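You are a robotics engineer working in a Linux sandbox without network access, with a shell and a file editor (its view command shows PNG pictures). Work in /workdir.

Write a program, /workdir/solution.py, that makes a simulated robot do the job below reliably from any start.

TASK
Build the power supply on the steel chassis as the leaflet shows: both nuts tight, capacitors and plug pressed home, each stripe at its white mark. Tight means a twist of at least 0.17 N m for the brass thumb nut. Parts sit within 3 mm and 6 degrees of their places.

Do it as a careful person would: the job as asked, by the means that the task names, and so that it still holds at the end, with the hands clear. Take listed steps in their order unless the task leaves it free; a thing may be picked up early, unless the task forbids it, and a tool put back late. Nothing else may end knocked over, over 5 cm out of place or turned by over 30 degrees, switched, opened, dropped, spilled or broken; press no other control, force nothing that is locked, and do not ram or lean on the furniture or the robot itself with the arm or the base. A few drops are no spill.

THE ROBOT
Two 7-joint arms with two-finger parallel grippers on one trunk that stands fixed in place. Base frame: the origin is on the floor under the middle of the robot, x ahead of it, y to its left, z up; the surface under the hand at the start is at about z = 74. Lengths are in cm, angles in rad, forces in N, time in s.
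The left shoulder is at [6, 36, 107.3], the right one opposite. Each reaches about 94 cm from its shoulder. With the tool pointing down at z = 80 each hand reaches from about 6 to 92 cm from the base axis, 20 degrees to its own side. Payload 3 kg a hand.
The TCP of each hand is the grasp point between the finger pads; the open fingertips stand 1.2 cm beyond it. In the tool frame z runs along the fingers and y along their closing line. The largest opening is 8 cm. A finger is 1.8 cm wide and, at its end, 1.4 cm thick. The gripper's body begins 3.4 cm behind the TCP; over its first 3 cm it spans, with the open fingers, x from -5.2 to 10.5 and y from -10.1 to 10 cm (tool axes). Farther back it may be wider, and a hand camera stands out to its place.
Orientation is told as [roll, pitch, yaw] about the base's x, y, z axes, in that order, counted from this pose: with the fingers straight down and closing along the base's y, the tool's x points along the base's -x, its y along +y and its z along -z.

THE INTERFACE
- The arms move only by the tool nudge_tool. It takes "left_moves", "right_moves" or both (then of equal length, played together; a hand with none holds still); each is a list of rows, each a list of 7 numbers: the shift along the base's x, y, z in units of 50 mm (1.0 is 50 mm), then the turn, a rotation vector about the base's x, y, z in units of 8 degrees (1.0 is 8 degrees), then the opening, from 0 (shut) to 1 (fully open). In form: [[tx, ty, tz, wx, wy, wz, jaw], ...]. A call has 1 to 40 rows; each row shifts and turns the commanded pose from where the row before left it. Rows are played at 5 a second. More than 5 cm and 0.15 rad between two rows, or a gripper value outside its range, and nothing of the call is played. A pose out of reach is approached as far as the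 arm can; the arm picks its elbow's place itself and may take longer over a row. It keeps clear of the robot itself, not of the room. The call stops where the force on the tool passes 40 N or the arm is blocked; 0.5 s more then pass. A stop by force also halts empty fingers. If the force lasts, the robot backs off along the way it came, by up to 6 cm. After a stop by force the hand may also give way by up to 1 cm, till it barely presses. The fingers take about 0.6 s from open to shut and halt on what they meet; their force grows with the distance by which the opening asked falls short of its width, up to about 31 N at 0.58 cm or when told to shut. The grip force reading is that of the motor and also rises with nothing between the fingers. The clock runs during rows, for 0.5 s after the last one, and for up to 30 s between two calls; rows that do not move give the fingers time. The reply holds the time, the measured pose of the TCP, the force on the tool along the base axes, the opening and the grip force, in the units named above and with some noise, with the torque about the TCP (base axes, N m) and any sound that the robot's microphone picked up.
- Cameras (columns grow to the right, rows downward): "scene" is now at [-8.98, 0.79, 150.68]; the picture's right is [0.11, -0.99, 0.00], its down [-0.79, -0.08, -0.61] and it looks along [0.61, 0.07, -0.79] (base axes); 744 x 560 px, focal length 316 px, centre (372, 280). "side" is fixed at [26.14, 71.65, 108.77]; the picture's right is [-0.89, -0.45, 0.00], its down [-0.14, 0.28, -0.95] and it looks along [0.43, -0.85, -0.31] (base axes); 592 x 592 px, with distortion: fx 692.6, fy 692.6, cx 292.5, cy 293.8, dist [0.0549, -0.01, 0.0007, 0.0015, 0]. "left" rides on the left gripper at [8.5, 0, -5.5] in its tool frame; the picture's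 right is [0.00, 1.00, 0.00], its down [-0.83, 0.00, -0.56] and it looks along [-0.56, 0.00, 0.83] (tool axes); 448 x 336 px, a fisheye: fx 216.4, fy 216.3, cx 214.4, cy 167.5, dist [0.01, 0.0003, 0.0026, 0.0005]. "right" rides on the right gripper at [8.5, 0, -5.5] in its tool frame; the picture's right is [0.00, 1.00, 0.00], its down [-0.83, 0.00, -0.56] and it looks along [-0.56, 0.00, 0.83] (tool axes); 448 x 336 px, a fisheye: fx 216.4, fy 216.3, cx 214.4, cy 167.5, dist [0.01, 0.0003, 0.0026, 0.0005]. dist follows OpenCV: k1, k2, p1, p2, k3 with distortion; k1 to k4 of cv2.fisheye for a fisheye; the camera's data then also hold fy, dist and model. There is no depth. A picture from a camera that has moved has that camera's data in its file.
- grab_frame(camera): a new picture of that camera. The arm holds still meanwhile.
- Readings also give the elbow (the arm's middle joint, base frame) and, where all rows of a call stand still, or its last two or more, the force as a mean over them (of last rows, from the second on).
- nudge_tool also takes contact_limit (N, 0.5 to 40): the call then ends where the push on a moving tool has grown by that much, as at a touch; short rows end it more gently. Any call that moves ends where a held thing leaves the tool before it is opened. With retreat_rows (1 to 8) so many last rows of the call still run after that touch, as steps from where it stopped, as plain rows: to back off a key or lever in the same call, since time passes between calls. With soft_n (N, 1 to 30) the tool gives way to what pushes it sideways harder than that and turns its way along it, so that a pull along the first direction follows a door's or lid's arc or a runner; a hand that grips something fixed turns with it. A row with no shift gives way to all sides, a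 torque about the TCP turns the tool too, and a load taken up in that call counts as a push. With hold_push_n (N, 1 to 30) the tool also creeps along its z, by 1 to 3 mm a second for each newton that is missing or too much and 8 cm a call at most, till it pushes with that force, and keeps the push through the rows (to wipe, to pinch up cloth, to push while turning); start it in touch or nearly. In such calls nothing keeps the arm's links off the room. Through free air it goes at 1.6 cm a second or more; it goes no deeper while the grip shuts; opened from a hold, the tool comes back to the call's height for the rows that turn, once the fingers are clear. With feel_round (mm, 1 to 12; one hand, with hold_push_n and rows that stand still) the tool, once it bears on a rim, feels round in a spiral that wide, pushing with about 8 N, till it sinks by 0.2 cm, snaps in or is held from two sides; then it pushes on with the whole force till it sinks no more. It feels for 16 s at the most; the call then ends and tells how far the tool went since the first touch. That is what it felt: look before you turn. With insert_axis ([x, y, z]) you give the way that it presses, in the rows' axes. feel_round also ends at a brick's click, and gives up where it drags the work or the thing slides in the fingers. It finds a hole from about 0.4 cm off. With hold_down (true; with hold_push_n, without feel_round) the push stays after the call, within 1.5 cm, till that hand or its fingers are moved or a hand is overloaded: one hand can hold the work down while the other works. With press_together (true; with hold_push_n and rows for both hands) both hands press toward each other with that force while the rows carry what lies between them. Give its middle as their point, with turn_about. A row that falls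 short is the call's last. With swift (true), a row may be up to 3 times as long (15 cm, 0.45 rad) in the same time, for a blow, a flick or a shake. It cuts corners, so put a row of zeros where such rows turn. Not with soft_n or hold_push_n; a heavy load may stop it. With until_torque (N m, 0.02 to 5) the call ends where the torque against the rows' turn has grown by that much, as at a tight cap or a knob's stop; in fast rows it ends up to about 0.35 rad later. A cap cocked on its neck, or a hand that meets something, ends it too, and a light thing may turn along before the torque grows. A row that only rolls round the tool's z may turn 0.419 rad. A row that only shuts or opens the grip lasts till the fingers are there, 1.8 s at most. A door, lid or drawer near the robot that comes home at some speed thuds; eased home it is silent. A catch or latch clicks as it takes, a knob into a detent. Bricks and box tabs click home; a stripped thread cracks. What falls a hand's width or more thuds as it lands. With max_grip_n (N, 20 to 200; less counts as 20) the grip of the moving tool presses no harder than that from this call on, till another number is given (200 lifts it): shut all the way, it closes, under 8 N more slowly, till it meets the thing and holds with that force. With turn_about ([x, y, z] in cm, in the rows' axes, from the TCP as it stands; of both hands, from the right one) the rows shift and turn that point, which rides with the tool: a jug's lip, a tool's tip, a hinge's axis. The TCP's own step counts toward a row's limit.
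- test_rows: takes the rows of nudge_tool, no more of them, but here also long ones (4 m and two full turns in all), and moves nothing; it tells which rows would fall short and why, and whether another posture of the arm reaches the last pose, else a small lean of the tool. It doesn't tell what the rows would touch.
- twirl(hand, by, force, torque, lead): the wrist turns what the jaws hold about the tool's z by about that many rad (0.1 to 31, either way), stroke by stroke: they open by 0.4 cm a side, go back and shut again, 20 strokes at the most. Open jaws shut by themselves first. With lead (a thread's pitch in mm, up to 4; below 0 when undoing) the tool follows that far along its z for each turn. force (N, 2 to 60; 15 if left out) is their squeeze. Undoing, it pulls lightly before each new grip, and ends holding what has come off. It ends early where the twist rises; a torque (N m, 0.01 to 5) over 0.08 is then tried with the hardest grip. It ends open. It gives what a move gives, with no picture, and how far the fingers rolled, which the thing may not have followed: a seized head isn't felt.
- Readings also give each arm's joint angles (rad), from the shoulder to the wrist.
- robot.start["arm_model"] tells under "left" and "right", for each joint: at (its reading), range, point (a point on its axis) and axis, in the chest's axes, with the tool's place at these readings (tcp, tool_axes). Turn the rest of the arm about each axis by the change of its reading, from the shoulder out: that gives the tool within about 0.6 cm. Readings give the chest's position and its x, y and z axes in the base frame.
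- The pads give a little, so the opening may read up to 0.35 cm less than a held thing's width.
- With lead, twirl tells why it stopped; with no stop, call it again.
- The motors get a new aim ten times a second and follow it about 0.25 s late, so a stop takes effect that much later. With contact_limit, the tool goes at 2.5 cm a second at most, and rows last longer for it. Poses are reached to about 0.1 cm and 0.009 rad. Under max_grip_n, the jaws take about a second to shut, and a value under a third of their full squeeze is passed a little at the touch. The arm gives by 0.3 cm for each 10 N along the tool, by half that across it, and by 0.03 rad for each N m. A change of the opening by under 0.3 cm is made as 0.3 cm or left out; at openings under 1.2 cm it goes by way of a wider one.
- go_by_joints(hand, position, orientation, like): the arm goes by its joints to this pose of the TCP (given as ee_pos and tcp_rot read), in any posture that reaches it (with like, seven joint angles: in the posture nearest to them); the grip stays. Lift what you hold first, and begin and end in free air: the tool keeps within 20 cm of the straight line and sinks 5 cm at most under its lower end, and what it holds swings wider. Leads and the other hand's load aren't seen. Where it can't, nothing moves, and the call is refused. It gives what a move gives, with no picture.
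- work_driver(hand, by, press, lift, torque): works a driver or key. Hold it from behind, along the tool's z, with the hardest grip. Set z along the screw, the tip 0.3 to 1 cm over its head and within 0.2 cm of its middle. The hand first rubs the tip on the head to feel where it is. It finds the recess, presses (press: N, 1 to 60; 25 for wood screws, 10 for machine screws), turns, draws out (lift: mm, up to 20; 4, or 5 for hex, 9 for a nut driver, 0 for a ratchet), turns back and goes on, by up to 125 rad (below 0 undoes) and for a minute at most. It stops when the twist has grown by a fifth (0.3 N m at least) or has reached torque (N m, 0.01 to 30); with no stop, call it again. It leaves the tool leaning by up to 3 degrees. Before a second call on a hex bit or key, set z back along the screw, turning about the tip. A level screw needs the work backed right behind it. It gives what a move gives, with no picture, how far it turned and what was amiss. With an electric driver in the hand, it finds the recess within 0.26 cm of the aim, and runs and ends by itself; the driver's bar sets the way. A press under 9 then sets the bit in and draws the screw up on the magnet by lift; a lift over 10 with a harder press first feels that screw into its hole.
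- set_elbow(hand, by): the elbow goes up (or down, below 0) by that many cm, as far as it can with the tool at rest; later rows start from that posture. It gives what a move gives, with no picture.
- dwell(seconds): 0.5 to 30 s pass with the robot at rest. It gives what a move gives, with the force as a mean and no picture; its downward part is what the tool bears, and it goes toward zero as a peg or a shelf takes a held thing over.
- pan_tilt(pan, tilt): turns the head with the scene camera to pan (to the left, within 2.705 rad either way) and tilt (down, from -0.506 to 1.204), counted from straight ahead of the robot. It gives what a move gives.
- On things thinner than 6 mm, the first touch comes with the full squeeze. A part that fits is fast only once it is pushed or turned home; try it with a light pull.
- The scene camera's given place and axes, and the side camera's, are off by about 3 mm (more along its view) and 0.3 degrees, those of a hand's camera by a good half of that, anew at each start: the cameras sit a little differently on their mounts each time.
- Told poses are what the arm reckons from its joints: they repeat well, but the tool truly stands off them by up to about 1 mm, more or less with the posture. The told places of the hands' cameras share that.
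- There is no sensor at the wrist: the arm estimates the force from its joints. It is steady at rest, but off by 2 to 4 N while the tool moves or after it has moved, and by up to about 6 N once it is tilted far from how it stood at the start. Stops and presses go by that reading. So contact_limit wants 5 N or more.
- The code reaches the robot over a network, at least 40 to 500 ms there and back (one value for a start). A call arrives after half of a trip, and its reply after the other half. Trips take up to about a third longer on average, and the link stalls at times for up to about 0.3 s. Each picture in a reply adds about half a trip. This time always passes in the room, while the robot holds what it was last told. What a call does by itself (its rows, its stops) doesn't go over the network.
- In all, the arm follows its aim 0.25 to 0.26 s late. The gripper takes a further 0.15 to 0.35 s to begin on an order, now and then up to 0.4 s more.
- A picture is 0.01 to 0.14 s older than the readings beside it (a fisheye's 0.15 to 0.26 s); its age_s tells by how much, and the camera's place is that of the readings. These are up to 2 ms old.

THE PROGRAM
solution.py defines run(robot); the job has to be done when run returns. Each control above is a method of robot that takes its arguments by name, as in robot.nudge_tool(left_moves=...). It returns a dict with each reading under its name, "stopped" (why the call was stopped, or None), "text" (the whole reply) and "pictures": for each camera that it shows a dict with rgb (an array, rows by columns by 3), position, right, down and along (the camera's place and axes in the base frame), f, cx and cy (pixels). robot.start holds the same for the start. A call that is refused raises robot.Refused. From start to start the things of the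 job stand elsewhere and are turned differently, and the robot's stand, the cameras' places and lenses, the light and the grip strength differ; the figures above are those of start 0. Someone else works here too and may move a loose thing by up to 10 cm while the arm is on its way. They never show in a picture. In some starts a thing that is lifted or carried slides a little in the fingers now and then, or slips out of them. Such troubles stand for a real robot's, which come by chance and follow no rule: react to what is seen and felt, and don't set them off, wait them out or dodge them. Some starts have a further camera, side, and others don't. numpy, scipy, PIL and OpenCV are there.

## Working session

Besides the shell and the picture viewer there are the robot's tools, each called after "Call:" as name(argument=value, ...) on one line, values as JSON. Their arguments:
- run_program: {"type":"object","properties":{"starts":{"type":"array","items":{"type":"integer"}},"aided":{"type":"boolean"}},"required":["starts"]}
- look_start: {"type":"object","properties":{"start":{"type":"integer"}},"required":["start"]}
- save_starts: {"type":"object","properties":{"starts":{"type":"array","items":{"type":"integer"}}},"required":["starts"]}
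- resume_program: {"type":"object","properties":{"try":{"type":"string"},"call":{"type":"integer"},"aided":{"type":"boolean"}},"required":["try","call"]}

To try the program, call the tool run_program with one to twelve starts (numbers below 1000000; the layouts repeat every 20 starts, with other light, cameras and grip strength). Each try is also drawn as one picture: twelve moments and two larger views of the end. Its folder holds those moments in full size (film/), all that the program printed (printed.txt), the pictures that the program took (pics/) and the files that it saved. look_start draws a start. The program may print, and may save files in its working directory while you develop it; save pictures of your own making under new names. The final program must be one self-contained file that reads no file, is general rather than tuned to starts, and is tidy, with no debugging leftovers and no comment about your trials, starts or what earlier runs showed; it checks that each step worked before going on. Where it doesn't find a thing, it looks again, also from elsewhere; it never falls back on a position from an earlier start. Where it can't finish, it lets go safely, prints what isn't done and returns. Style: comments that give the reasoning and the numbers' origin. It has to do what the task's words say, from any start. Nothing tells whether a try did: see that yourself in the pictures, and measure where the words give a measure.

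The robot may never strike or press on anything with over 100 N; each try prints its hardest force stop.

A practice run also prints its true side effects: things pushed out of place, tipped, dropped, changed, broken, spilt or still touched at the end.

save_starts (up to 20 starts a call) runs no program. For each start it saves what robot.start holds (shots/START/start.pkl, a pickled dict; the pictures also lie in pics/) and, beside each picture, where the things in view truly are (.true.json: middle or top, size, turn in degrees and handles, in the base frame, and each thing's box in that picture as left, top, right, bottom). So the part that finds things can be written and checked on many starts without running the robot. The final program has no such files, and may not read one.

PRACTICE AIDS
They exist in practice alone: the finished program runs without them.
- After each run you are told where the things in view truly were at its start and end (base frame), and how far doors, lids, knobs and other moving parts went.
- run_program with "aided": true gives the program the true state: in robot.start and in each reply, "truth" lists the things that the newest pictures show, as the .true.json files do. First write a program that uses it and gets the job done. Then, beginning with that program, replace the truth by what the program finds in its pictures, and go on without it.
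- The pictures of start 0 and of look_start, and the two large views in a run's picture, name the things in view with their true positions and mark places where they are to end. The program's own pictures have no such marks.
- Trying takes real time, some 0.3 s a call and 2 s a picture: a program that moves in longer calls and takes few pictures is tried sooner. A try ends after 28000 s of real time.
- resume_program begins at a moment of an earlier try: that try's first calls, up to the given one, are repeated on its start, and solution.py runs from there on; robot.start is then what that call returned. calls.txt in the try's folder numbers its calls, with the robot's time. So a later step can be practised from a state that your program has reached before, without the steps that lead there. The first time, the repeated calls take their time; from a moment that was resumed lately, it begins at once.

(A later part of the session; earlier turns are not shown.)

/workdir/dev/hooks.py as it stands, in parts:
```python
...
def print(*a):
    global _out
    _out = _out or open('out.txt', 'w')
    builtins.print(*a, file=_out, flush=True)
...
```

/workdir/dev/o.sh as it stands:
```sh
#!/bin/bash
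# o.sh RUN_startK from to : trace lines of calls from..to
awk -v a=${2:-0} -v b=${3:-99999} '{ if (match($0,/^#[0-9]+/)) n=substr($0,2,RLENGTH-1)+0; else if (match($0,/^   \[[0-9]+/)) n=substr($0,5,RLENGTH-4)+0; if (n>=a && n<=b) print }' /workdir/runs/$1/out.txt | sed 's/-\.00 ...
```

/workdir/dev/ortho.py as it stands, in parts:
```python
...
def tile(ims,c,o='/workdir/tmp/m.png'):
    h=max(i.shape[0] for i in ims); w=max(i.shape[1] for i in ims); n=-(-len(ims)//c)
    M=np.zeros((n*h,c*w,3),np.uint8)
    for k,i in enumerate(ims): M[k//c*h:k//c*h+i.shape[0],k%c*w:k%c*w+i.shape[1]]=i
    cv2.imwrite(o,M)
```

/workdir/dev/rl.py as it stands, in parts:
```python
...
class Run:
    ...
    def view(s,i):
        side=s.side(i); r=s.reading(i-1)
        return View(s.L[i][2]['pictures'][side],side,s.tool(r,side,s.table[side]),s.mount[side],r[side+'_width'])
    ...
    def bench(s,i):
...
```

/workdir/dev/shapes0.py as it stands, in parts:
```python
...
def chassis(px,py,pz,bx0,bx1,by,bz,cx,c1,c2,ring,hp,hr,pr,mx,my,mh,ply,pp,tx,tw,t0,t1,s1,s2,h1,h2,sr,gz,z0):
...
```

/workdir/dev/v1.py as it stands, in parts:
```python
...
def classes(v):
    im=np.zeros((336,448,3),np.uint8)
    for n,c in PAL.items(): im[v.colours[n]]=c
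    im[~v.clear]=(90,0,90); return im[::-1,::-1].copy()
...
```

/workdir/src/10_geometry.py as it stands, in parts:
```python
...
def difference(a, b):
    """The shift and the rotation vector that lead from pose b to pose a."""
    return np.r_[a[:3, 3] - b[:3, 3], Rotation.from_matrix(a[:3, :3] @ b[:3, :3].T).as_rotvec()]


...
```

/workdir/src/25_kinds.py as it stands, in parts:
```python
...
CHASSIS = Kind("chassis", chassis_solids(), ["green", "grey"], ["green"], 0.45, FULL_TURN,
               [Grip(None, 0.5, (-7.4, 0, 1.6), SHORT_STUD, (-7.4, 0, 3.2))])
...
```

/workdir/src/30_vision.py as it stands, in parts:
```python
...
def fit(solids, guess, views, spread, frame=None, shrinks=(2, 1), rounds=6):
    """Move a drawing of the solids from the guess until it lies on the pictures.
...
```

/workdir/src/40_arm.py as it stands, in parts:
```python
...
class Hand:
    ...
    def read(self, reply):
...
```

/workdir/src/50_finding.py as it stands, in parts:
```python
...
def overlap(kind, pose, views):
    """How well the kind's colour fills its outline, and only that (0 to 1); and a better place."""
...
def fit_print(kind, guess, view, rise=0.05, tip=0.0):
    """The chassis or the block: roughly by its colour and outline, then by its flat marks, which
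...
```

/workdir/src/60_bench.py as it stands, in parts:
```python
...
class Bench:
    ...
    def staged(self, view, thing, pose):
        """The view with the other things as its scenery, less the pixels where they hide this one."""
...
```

View /workdir/tmp/m.png

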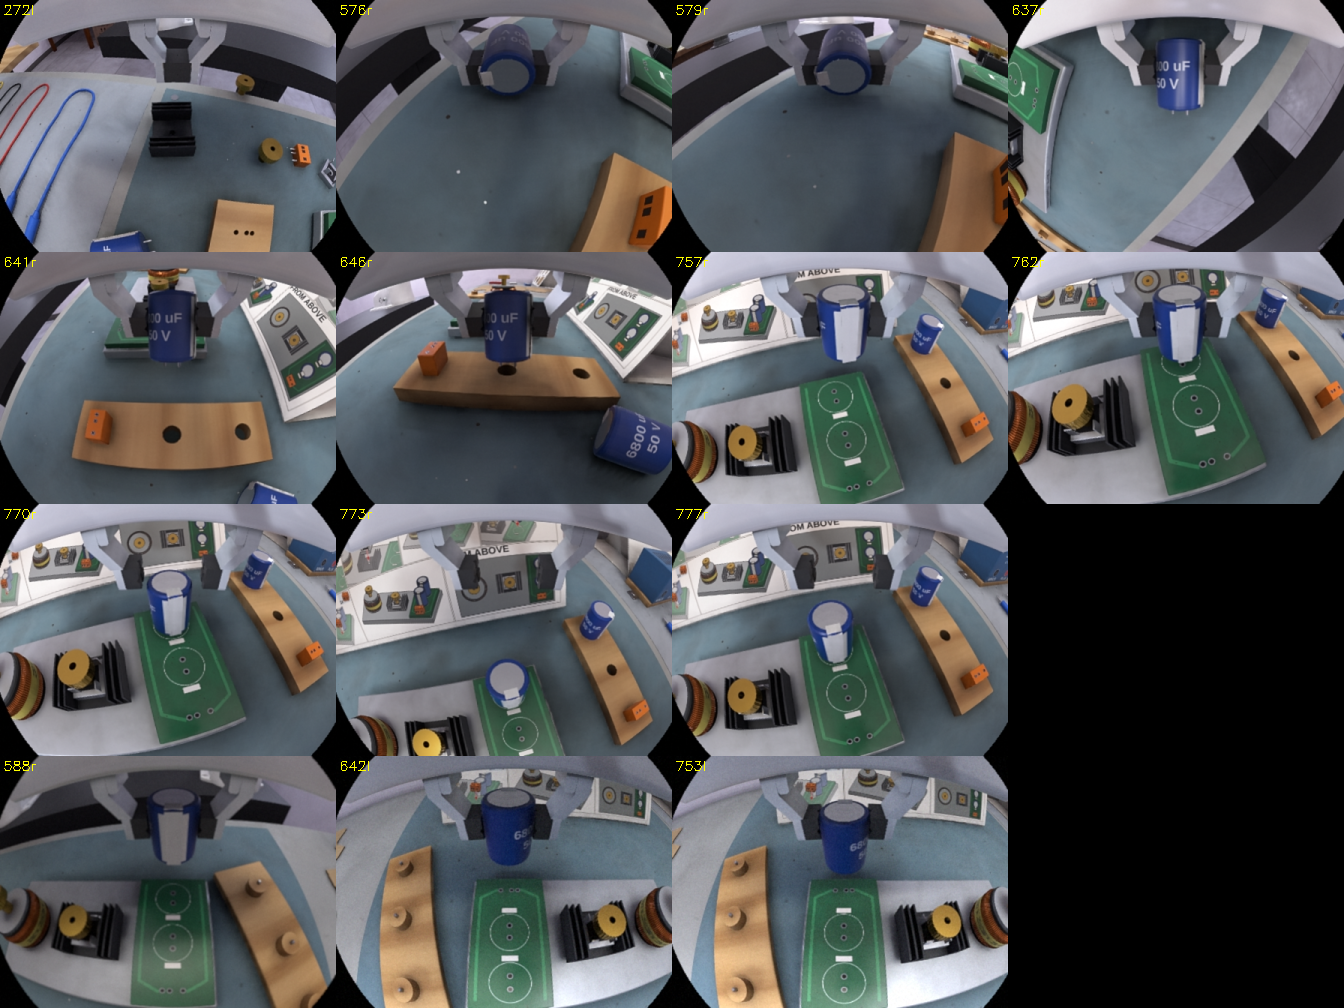

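```bash
cd /workdir && for s in 21 22 28; do echo == $s; W=175 dev/o.sh 014_start$s 336 510| grep -E "nut on|nut in|twirl|torque|seated|base chas" | sed 's/fingers rolled/roll/; s/ \/ stopped.*//; s/\] w[0-9.]* \(-*[.0-9]*\) \[.*/] \1/' | grep -v "^   \[[0-9]* t=" | tail -27 | head -$((s==21?27:14)); done; cat > tmp/b5.py <<'EOF'
exec(open('/workdir/dev/rl.py').read())
R=Run('runs/014_start28'); ims=[]
for i in (588,642):
    b=R.bench(i); v=R.view(i); g=b.chassis.pose; v=b.staged(v,b.chassis,g); T=g
    for _ in range(3): o,g=overlap(CHASSIS,g,[v]); print(o,difference(g,T))
    g=fit(CHASSIS.marked,g,[v],[.5,.5,0,0,0,.1],shrinks=(4,2)).pose; print(difference(g,T), fit_print(CHASSIS,T,v).share)
    ims+=[classes(v)]
tile(ims,2,'tmp/m.png')
EOF
python3 tmp/b5.py;  W=175 dev/o.sh 014_start28 430 620| grep -E "base chas|search"
```

```text
== 21
#336 base chassi [58.64 -3.27 3.09] err[-.06 .03 -.01] y-99 0.89 [.05 .02 -.01 0 0 0]
#336 seated? [.07 -.04 .07] 0.47 0.00
#354 base chassi [58.63 -3.28 3.10] err[-.07 .02 0] y-99 0.89 [-.01 0 0 0 0 0]
#367 nut on r p[58.52 -3.92 5.70] F[-0.1  2.2  0.1] w2.25 -0.22
#368 nut in r p[58.51 -3.93 5.69] F[0.6 3.  0.4] w2.25 -0.23
   [369 twirl t=653.9]  | roll: 18.85 / strokes: 7
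#369 twirl r p[58.56 -3.87 5.42] F[0.5 1.3 1.2] -0.50
   [372 twirl t=716.4]  | roll: 15.708 / strokes: 6
#372 twirl r p[58.52 -3.88 5.16] F[-0.1  0.4 -0.8] -0.76
   [375 twirl t=774.2] the twist at the wrist rose to the torque asked for | roll: 6.37 / strokes: 7
#375 twirl r p[58.43 -3.99 5.18] F[ 0.6 -0.8  2.2] -0.74
#382 torque 0.25 [-.03 .18 -.01] [.12 .13 -.18] [.01 -.01 0 0 0 -.01] stopped in row 2 (right hand): the torque grew by the amount asked; the commande
#394 base chassi [58.54 -3.36 3.08] err[-.06 -.06 -.02] y-99 0.89 [-.13 -.08 -.02 0 0 -.01]
#394 seated? [-.06 .01 -.03] 0.00 0.81
#412 base chassi [58.53 -3.35 3.08] err[-.07 -.05 -.02] y-99 0.89 [-.01 .01 -.02 0 0 0]
#424 nut on r p[59.71 3.91 8.47] F[0.8 1.1 1.6] w2.33 -0.26
#425 nut in r p[59.73 3.99 8.39] F[-0.4 -0.3  1.8] w2.3 -0.34
   [426 twirl t=914.4]  | roll: 18.675 / strokes: 7
#426 twirl r p[59.71 3.94 8.22] F[0.9 0.2 0.6] -0.51
   [429 twirl t=976.9]  | roll: 15.708 / strokes: 6
#429 twirl r p[59.70 3.90 8.03] F[-0.1 -0.4  1.1] -0.70
   [432 twirl t=1012.8] the twist at the wrist rose to the torque asked for | roll: 3.91 / strokes: 4
#432 twirl r p[59.71 3.99 7.98] F[0.9 0.5 0.3] -0.75
#439 torque 0.25 [.06 .21 .12] [.17 -.01 .01] [.01 0 0 0 0 -.11] stopped in row 7 (right hand): the torque grew by the amount asked; the commande
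#451 base chassi [58.51 -3.29 3.08] err[-.09 .01 -.02] y-99 0.89 [.01 .05 -.02 0 0 0]
#451 seated? [.04 0 -.03] 0.00 0.37
== 22
#375 base chassi [52.33 5.08 3.09] err[-.07 -.02 -.01] y-90 0.91 [.01 0 -.01 0 0 0]
#393 base chassi [52.32 5.07 3.09] err[-.08 -.03 -.01] y-90 0.91 [0 -.01 -.01 0 0 0]
#393 seated? [-.04 .03 .03] 0.18 0.00
#412 base chassi [52.32 5.11 3.12] err[-.08 .01 .02] y-90 0.93 [0 .04 .02 0 0 0]
#423 nut on r p[52.34 4.64 6.38] F[ 2.   0.7 -1.5] w2.26 0.11
#424 nut in r p[52.31 4.35 6.20] F[ 1.8  1.8 -0.8] w2.22 -0.07
   [425 twirl t=900.5]  | roll: 18.85 / strokes: 7
#425 twirl r p[52.27 4.40 6.04] F[ 1.6  0.6 -1.2] -0.23
   [428 twirl t=964.1]  | roll: 15.708 / strokes: 6
#428 twirl r p[52.24 4.34 5.79] F[ 2.   0.8 -1.4] -0.48
   [431 twirl t=1000.1] the twist at the wrist rose to the torque asked for | roll: 3.211 / strokes: 4
#431 twirl r p[52.24 4.35 5.72] F[ 3.1  0.4 -0.7] -0.55
#438 torque 0.25 [-.20 -.17 .17] [-.09 -.02 -.03] [0 0 .01 0 0 -.02] stopped in row 3 (right hand): the torque grew by the amount asked; the commande
#450 base chassi [52.21 4.97 3.12] err[-.09 .07 .02] y-91 0.93 [-.17 -.14 .02 0 0 -.01]
== 28
#339 base chassi [45.03 8.58 3.08] err[.03 -.02 -.02] y86 0.91 [-.01 .01 -.02 0 0 0]
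#339 seated? [.06 .01 .02] 0.62 0.00
#357 base chassi [45.05 8.58 3.08] err[.05 -.02 -.02] y86 0.91 [.03 .01 -.02 0 0 0]
#370 nut on l p[45.05 9.27 5.68] F[-1.6  2.1  0.4] w2.24 -0.25
#371 nut in l p[45.00 9.28 5.63] F[-0.3 -5.1  9.5] w2.24 -0.30
   [372 twirl t=674.0]  | roll: 19.024 / strokes: 7
#372 twirl l p[44.90 9.32 5.37] F[-1.5  0.3  1.5] -0.56
   [375 twirl t=737.2]  | roll: 15.708 / strokes: 6
#375 twirl l p[44.60 9.51 5.19] F[-1.4  0.6 -0.3] -0.74
   [378 twirl t=764.6] the twist at the wrist rose to the torque asked for | roll: 2.601 / strokes: 3
#378 twirl l p[44.51 9.55 5.19] F[-1.4  0.1  0.2] -0.74
#385 torque 0.25 [-.41 -.09 .31] [.04 .01 .28] [0 .01 0 0 0 -.33] stopped in row 18 (left hand): the torque grew by the amount asked; the commande
#399 base chassi [44.55 8.94 3.08] err[.05 -.06 -.02] y88 0.93 [-.86 .37 -.02 0 0 .04]
#399 base chassi [44.55 8.94 3.08] err[.05 -.06 -.02] y88 0.93 [0 0 -.02 0 0 0]
0.5682031984948259 [-1.045  0.151  0.     0.     0.     0.   ]
0.45354185832566696 [-1.336  0.159  0.     0.     0.     0.   ]
0.4455909943714822 [-1.631  0.205  0.     0.     0.     0.   ]
[-1.357 -0.068 -0.    -0.    -0.     0.021] 0.01452752310432174
0.7907834101382488 [0.556 0.114 0.    0.    0.    0.   ]
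0.7637571157495257 [0.604 0.128 0.    0.    0.    0.   ]
0.7618595825426945 [0.669 0.128 0.    0.    0.    0.   ]
[ 0.921 -0.101 -0.    -0.     0.    -0.008] 0.27960033727894507
#452 base chassi [44.13 9.06 3.10] err[.03 -.04 0] y86 0.92 [-.10 .09 0 0 0 -.04]
#567 search wooden block [45.42 -19.53 .77] err[-.08 -.03 .07] y-81 tilt 0 [1.20 1.20 1.20 .37]
#588 base chassi [43.11 9.07 3.07] err[-.99 -.03 -.03] y86 0.18 [-1.02 0 -.03 0 0 0]
#588 base chassi [42.81 8.78 3.08] err[-1.29 -.32 -.02] y86 -0.50 [-.32 -.28 -.02 0 0 0]
#588 base chassi [42.55 8.80 3.10] err[-1.55 -.30 0] y86 -0.53 [-.28 .02 0 0 0 0]
#617 search chassis [44.09 9.04 3.02] err[-.01 -.06 -.08] y86 tilt 0 [.84 .84 .84 .75]
#617 search capacitor [51.46 -18.61 3.19] err[-.04 -.11 -.01] y99 tilt 0 [1.27 1.26 1.16 1.11]
```

```bash
cd /workdir && ls && wc -l src/*.py dev/*.py && cat src/10_geometry.py src/20_shapes.py src/25_kinds.py
```

```text
dev
old
pics
runs
shots
solution.py
src
start0
tmp
   128 src/10_geometry.py
   116 src/20_shapes.py
    87 src/25_kinds.py
   285 src/30_vision.py
   176 src/40_arm.py
   181 src/50_finding.py
   145 src/60_bench.py
   236 src/70_planning.py
   390 src/80_job.py
    48 dev/base.py
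    11 dev/e1.py
    28 dev/e2.py
    24 dev/e3.py
    30 dev/e4.py
    20 dev/e5.py
     4 dev/ed.py
    32 dev/hooks.py
    13 dev/lg.py
    20 dev/lp.py
    17 dev/mont.py
    28 dev/ortho.py
     6 dev/pk2png.py
    34 dev/rl.py
    66 dev/shapes0.py
    42 dev/tr.py
    34 dev/v1.py
    55 dev/vis0.py
    85 dev/x1.py
    47 dev/x2.py
    25 dev/x3.py
    35 dev/x4.py
    12 dev/x5.py
    70 dev/xlib.py
  2530 total
from collections import namedtuple
from contextlib import suppress
from copy import copy
from functools import lru_cache
from itertools import product

import cv2
import numpy as np
from numpy.linalg import inv, norm
from scipy.optimize import least_squares
from scipy.spatial.transform import Rotation

# ---------------------------------------------------------------------------- poses
# Lengths are in cm, angles in rad, forces in N. A pose is a 4 x 4 matrix, in the base's axes
# but with z counted from the table's top.

DEG, FULL_TURN = np.pi / 180, 2 * np.pi


def shift(x, y, z):
    pose = np.eye(4)
    pose[:3, 3] = x, y, z
    return pose


def turn(x=0.0, y=0.0, z=0.0):
    """A turn about x, then y, then z."""
    pose = np.eye(4)
    pose[:3, :3] = Rotation.from_euler("xyz", [x, y, z]).as_matrix()
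    return pose


def placed(pose, point):
    """The same attitude at another point."""
    pose = pose.copy()
    pose[:3, 3] = point
    return pose


def raised(pose, height):
    return shift(0, 0, height) @ pose


def at_height(pose, z):
    return raised(pose, z - pose[2, 3])


def apply(pose, points):
    return np.asarray(points) @ pose[:3, :3].T + pose[:3, 3]


def difference(a, b):
    """The shift and the rotation vector that lead from pose b to pose a."""
    return np.r_[a[:3, 3] - b[:3, 3], Rotation.from_matrix(a[:3, :3] @ b[:3, :3].T).as_rotvec()]


def stepped(pose, step):
    """The pose after a step as difference() gives it."""
    pose = shift(*step[:3]) @ pose
    pose[:3, :3] = Rotation.from_rotvec(step[3:]).as_matrix() @ pose[:3, :3]
    return pose


def apart(a, b):
    """The distance of two poses, seen from above."""
    return norm(a[:2, 3] - b[:2, 3])


def heading(pose, axis=0):
    return np.arctan2(pose[1, axis], pose[0, axis])


def tilt(pose):
    return np.arccos(np.clip(pose[2, 2], -1, 1))


def wrap(angle, period=2 * np.pi):
    return (angle + period / 2) % period - period / 2


DOWN = turn(y=np.pi)   # the tool with its fingers down and its camera toward the robot
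FULL_OPENING = 8.0


# A solid is a box, or the upright cylinder inside it. Faces of one paint are taken to have
# about the same colour; a faceted solid is lit differently on faces that look different ways.
Solid = namedtuple("Solid", "low high round paint faceted")


def box(paint, x, y, z, faceted=True):
    """x, y and z are ranges; a single number h stands for -h to h."""
    ends = np.array([(-e, e) if np.isscalar(e) else sorted(e) for e in (x, y, z)], np.float32)
    return Solid(ends[:, 0], ends[:, 1], False, paint, faceted)


def around(middle, half):
    return middle - half, middle + half


def rod(paint, radius, z, x=0.0, y=0.0, faceted=True):
    return box(paint, around(x, radius), around(y, radius), z, faceted)._replace(round=True)


def spot(paint, radius, z, x=0.0, y=0.0, layer=1):
    """A round print, or a hole's mouth, on a face at height z; higher layers cover lower."""
    return rod(paint, radius, around(z, 0.002 * layer), x, y, faceted=False)


def bounds(solids):
    return np.min([s.low for s in solids], 0), np.max([s.high for s in solids], 0)


def corners(solid):
    """Points whose hull is the solid."""
    angles = np.arange(16) * np.pi / 8
    rim = np.c_[np.cos(angles), np.sin(angles)] if solid.round else product((-1, 1), repeat=2)
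    unit = np.array([(x, y, z) for x, y in rim for z in (-1, 1)])
    return solid.low + (unit + 1) / 2 * (solid.high - solid.low)


def cloud(solids, spacing):
    """Points all over the solids' boxes."""
    points = []
    for solid in solids:
        counts = np.ceil((solid.high - solid.low) / spacing).astype(int) + 1
        unit = np.array(list(product(*(np.linspace(0, 1, n) for n in counts))))
        points.append(solid.low + unit[(unit % 1 == 0).any(1)] * (solid.high - solid.low))
    return np.vstack(points)

# ---------------------------------------------------------------------------- shapes
# The kit's sizes, as measured in close pictures. Each part's origin is the middle of its foot;
# that of the chassis is on the table, under the middle of its circuit board.

PLATE_TOP, BOARD_TOP, BLOCK_TOP, PEG_TOP = 1.6, 2.4, 1.4, 2.2
LONG_STUD, SHORT_STUD = (-15.4, 0, 6.2), (-7.4, 0, 3.4)   # their tips, on the chassis
CAPACITOR_SEATS, PLUG_SEAT = (3.5, -0.5), -4.3            # along the chassis's y
CAPACITOR_RESTS, PLUG_REST = (0.0, 6.0), -5.8             # along the wooden block's y
PLUG_PINS = -0.762, -0.254, 0.762                         # 5.08 mm pitch; the gap is the key


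def chassis_solids():
    """The plate's edges are bevelled; this is the sharp box that looks most like it."""
    return [box("steel", around(-8, 11.41), 5.92, (0.4, 1.57)), box("green", 3.1, 5.6, (1.57, BOARD_TOP)),
            *(rod("stud", 0.24, (1.57, z), x, faceted=False) for x, _, z in (LONG_STUD, SHORT_STUD))]


def board_print():
    """The top of the circuit board, then the flat marks on it."""
    top, flat = BOARD_TOP, around(BOARD_TOP, 0.002)
    solids = [box("face", 2.95, (-5.4, 5.45), flat),
              *(box("track", around(x, 0.115), (-3.7, 5), flat, False) for x in (-2.5, 2.5))]
    holes = [(x, PLUG_SEAT) for x in PLUG_PINS]
    for y in CAPACITOR_SEATS:
        solids += [spot("ring", 1.565, top, y=y), spot("inside", 1.505, top, y=y, layer=2),
                   box("white", 0.62, around(y - 1.85, 0.215), flat, False)]
        holes += [(0, y - 0.5), (0, y + 0.5)]
    for x, y in holes:
        solids += [spot("pad", 0.223, top, x, y, layer=3), spot("hole", 0.143, top, x, y, layer=4)]
    return solids


def block_print():
    """The top of the wooden block, then the mouths of its holes."""
    return [box("face", 2.5, 8.2, around(BLOCK_TOP, 0.002)),
            *(spot(f"rest {y}", 0.735, BLOCK_TOP, y=y) for y in CAPACITOR_RESTS),
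            *(spot("holes", 0.205, BLOCK_TOP, x, PLUG_REST) for x in PLUG_PINS)]


def block_solids():
    return [box("wood", 2.8, 8.5, (0, BLOCK_TOP)), *block_print()[1:]]


def disc_solids(radius):
    return [rod("disc", radius, (0, 0.29), faceted=False), spot("hole", 0.29, 0.29)]


def transformer_solids():
    """The winding's rounded edge is drawn in steps."""
    edge, height = 0.68, 3.0
    steps = [(2.21 + edge * np.cos(angle), edge * (1 - np.sin(angle)))
             for angle in np.radians([10, 30, 45, 60, 75, 90])]
    return [*(rod("copper", radius, (z, height - z), faceted=False) for radius, z in steps),
            rod("tape", 2.91, (1.05, 2.02), faceted=False), spot("core", 1.34, height),
            spot("eye", 0.47, height, layer=2), spot("hole", 0.23, height, layer=3)]


def sink_solids():
    return [box("base", 2.84, 2.195, (0, 0.21)), spot("hole", 0.35, 0.21),
            *(box("fin", around(side * x, 0.07), 2.2, (0, 2.06))
              for side in (-1, 1) for x in (1.68, 2.22, 2.78))]


def rectifier_solids():
    top, tabs = 0.865, (0.865, 1.87)
    solids = [box("case", 1.42, 1.42, (0, top)), box("core", 0.945, 0.945, around(top, 0.002), False),
              spot("eye", 0.41, top, layer=2), spot("hole", 0.33, top, layer=3)]
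    for side in (-1, 1):
        solids += [box("tab", (side * 0.6, side * 1.24), around(side, 0.04), tabs),
                   box("tab", around(-side, 0.04), (side * 0.6, side * 1.24), tabs)]
    return solids


def nut_solids():
    return [rod("head", 1.266, (1.48, 2.4)), rod("shank", 0.51, (0, 1.48)), spot("hole", 0.257, 2.4)]


def capacitor_solids():
    """The stripe faces -y, as the white marks lie; it is drawn as a thinner rod that peeps out."""
    return [rod("sleeve", 1.49, (0.08, 4.12)), rod("sleeve", 1.41, (0, 4.2)), spot("lid", 1.17, 4.2),
            rod("stripe", 1.35, (0.19, 4.01), y=-0.17, faceted=False),
            box("tab", 0.465, (-0.79, -1.49), around(4.2, 0.02), False),
            *(rod("pin", 0.07, (-0.6, 0), y=y, faceted=False) for y in (-0.5, 0.5))]


def plug_solids():
    """The wire entries face -y, off the board's edge."""
    solids = [box("body", 1.183, 0.671, (0, 1.79))]
    for x in PLUG_PINS:
        solids += [rod("pin", 0.07, (-0.69, 0), x, faceted=False), spot("screw", 0.165, 1.79, x),
                   box("entry", around(x, 0.177), around(-0.671, 0.002), (0.535, 1.025), False)]
    return solids


def finger_solids(opening):
    """In the tool's axes; a finger thickens toward its root."""
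    solids = []
    for side in (-1, 1):
        face = side * opening / 2
        solids += [box("pad", 0.92, (face - side * 0.05, face + side * 1.5), (-0.8, 1.22)),
                   box("neck", 1.05, (face + side * 0.2, face + side * 2.2), (-0.6, -1.8)),
                   box("root", 1.1, (face + side * 0.2, face + side * 2.8), (-1.5, -3.4))]
    return solids


def palm_solids():
    return [box("palm", 2.3, 10.15, (-3.35, -6))]


def body_solids():
    """All of the hand behind the fingers, as far as touches on a table at many leans show it."""
    return [*palm_solids(), box("palm", 3.2, 10.15, (-6, -11)),
            box("socket", (-5.25, -2.3), 2, (-4.5, -9)), box("flange", 5.5, 5.5, (-11, -20)),
            box("camera", (2.3, 8), 4.5, (-3.5, -6)), box("camera", (8, 9.2), 4.5, (-4.5, -6)),
            box("camera", (3.2, 10.5), 4.5, (-6, -9))]


# ---------------------------------------------------------------------------- kinds of parts

def on_side(solids, *turns):
    """The poses in which the solids lie on a level top after each of these turns (degrees)."""
    poses = [turn(x=x * DEG) @ turn(z=z * DEG) for x, z in turns]
    points = np.vstack([corners(solid) for solid in solids])
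    return [raised(pose, -apply(pose, points)[:, 2].min()) for pose in poses]


# Where a part can be held: the pads close along line (None: any way across a round part) on
# faces that reach from low to high, best with the TCP at point. A makeshift grip is only good
# for getting the part out of a corner.
Grip = namedtuple("Grip", "line width low high point makeshift", defaults=[False])
X, Y, Z = (1, 0, 0), (0, 1, 0), (0, 0, 1)


def round_grip(width, low, high, height):
    return Grip(None, width, (0, 0, low), (0, 0, high), (0, 0, height))


class Kind:
    """What is known of a part beforehand.

    The paints named in marks have the first of its colours, by which it is found; usual_match is how well its
    drawing tends to match a picture. It looks the same after a turn by period about its z (0:
    after any). rests are the ways it is laid out, tumbles those that only a fall leads to.
    """

    def __init__(self, name, solids, colours, marks, usual_match, period,
                 grips=(), rests=(np.eye(4),), tumbles=()):
        self.name, self.solids, self.usual_match = name, solids, usual_match
        self.colours, self.colour = colours, colours[0]
        self.period, self.grips, self.rests = period, grips, list(rests)
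        self.tumbles = on_side(solids, *tumbles)
        paints = list(dict.fromkeys(solid.paint for solid in solids))
        self.marked_faces = [1 + 3 * paints.index(mark) + side for mark in marks for side in range(3)]
        self.marked = [solid for solid in solids if solid.paint in marks]
        self.middle = np.mean(bounds(self.marked), 0)
        self.points = np.vstack([corners(solid) for solid in solids])


def nearest_alike(kind, pose, other):
    """Of the poses in which the kind looks the same, the one that is turned least from the other."""
    (a, b), (c, d) = (inv(other) @ pose)[:2, :2]
    angle = np.arctan2(c - b, a + d)
    return pose @ turn(z=(wrap(angle, kind.period) if kind.period else 0) - angle)


def disc_kind(name, radius, colour):
    return Kind(name, disc_solids(radius), [colour], ["disc"], 0.6, 0,
                [round_grip(2 * radius, 0, 0.29, 0.75)], [np.eye(4), shift(0, 0, PEG_TOP)])


def rectifier_grip(angle):
    """Jaws that come askew turn the square case straight as they close."""
    x, y = np.cos(angle * DEG), np.sin(angle * DEG)
    return Grip((x, y, 0), 2.84 * (abs(x) + abs(y)), (-0.7, -0.7, 0), (0.7, 0.7, 0.86), (0, 0, 1.3),
                makeshift=angle % 90 != 0)


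CHASSIS = Kind("chassis", chassis_solids(), ["green", "grey"], ["green"], 0.45, FULL_TURN,
               [Grip(None, 0.5, (-7.4, 0, 1.6), SHORT_STUD, (-7.4, 0, 3.2))])
BLOCK = Kind("wooden block", block_solids(), ["wood", "brass"], ["wood"], 0.65, FULL_TURN)
RUBBER_DISC, STEEL_DISC = disc_kind("rubber disc", 2.6, "dark"), disc_kind("steel disc", 2.4, "grey")
TRANSFORMER = Kind("transformer", transformer_solids(), ["orange", "brass"], ["copper"], 0.32, 0,
                   [round_grip(5.8, 1.0, 1.6, 1.6)], tumbles=[(90, 0)])
SINK = Kind("heat sink", sink_solids(), ["dark"], ["base", "fin"], 0.65, np.pi,
            [Grip(X, 5.7, (0, -1, 0), (0, 1, 2), (0, 0, 1.5)),
             *(Grip(Y, 4.4, (x, 0, 0), (x, 0, 2), (x, 0, 1.4)) for x in (-2.0, 2.0))],
            tumbles=[(90, 0), (90, 90), (180, 0)])
RECTIFIER = Kind("rectifier", rectifier_solids(), ["dark", "grey"], ["core"], 0.45, np.pi / 2,
                 [rectifier_grip(angle) for angle in range(0, 180, 15) if angle % 90 != 45],
                 tumbles=[(90, 0), (180, 0)])
NUT = Kind("thumb nut", nut_solids(), ["brass"], ["head", "shank"], 0.5, 0,
           [round_grip(2.5, 1.5, 2.4, 2.55)], tumbles=[(63, 0), (90, 0), (180, 0)])
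CAPACITOR = Kind("capacitor", capacitor_solids(), ["blue"], ["sleeve"], 0.4, FULL_TURN,
                 [round_grip(3.0, 1.0, 3.6, 2.7),
                  *(Grip(Z, 4.2, (0, 0, 2.1), (x, 0, 2.1), (x, 0, 2.1), True) for x in (-1.42, 1.42))],
                 [shift(0, 0, BLOCK_TOP), *on_side(capacitor_solids(), (90, 90), (90, -90))],
                 tumbles=[(90, 0), (90, 180), (180, 0)])
PLUG = Kind("plug", plug_solids(), ["orange"], ["body"], 0.45, FULL_TURN,
            [Grip(X, 2.37, (0, -0.65, 0), (0, 0.65, 1.75), (0, 0, 1.1)),
             Grip(Z, 1.8, (-1.1, -0.65, 0.9), (1.1, 0.65, 0.9), (0, -1.35, 0.9), True)],
            [shift(0, 0, BLOCK_TOP), *on_side(plug_solids(), (90, 180))],
            tumbles=[(90, 0), (90, 90), (90, -90), (180, 0)])
```

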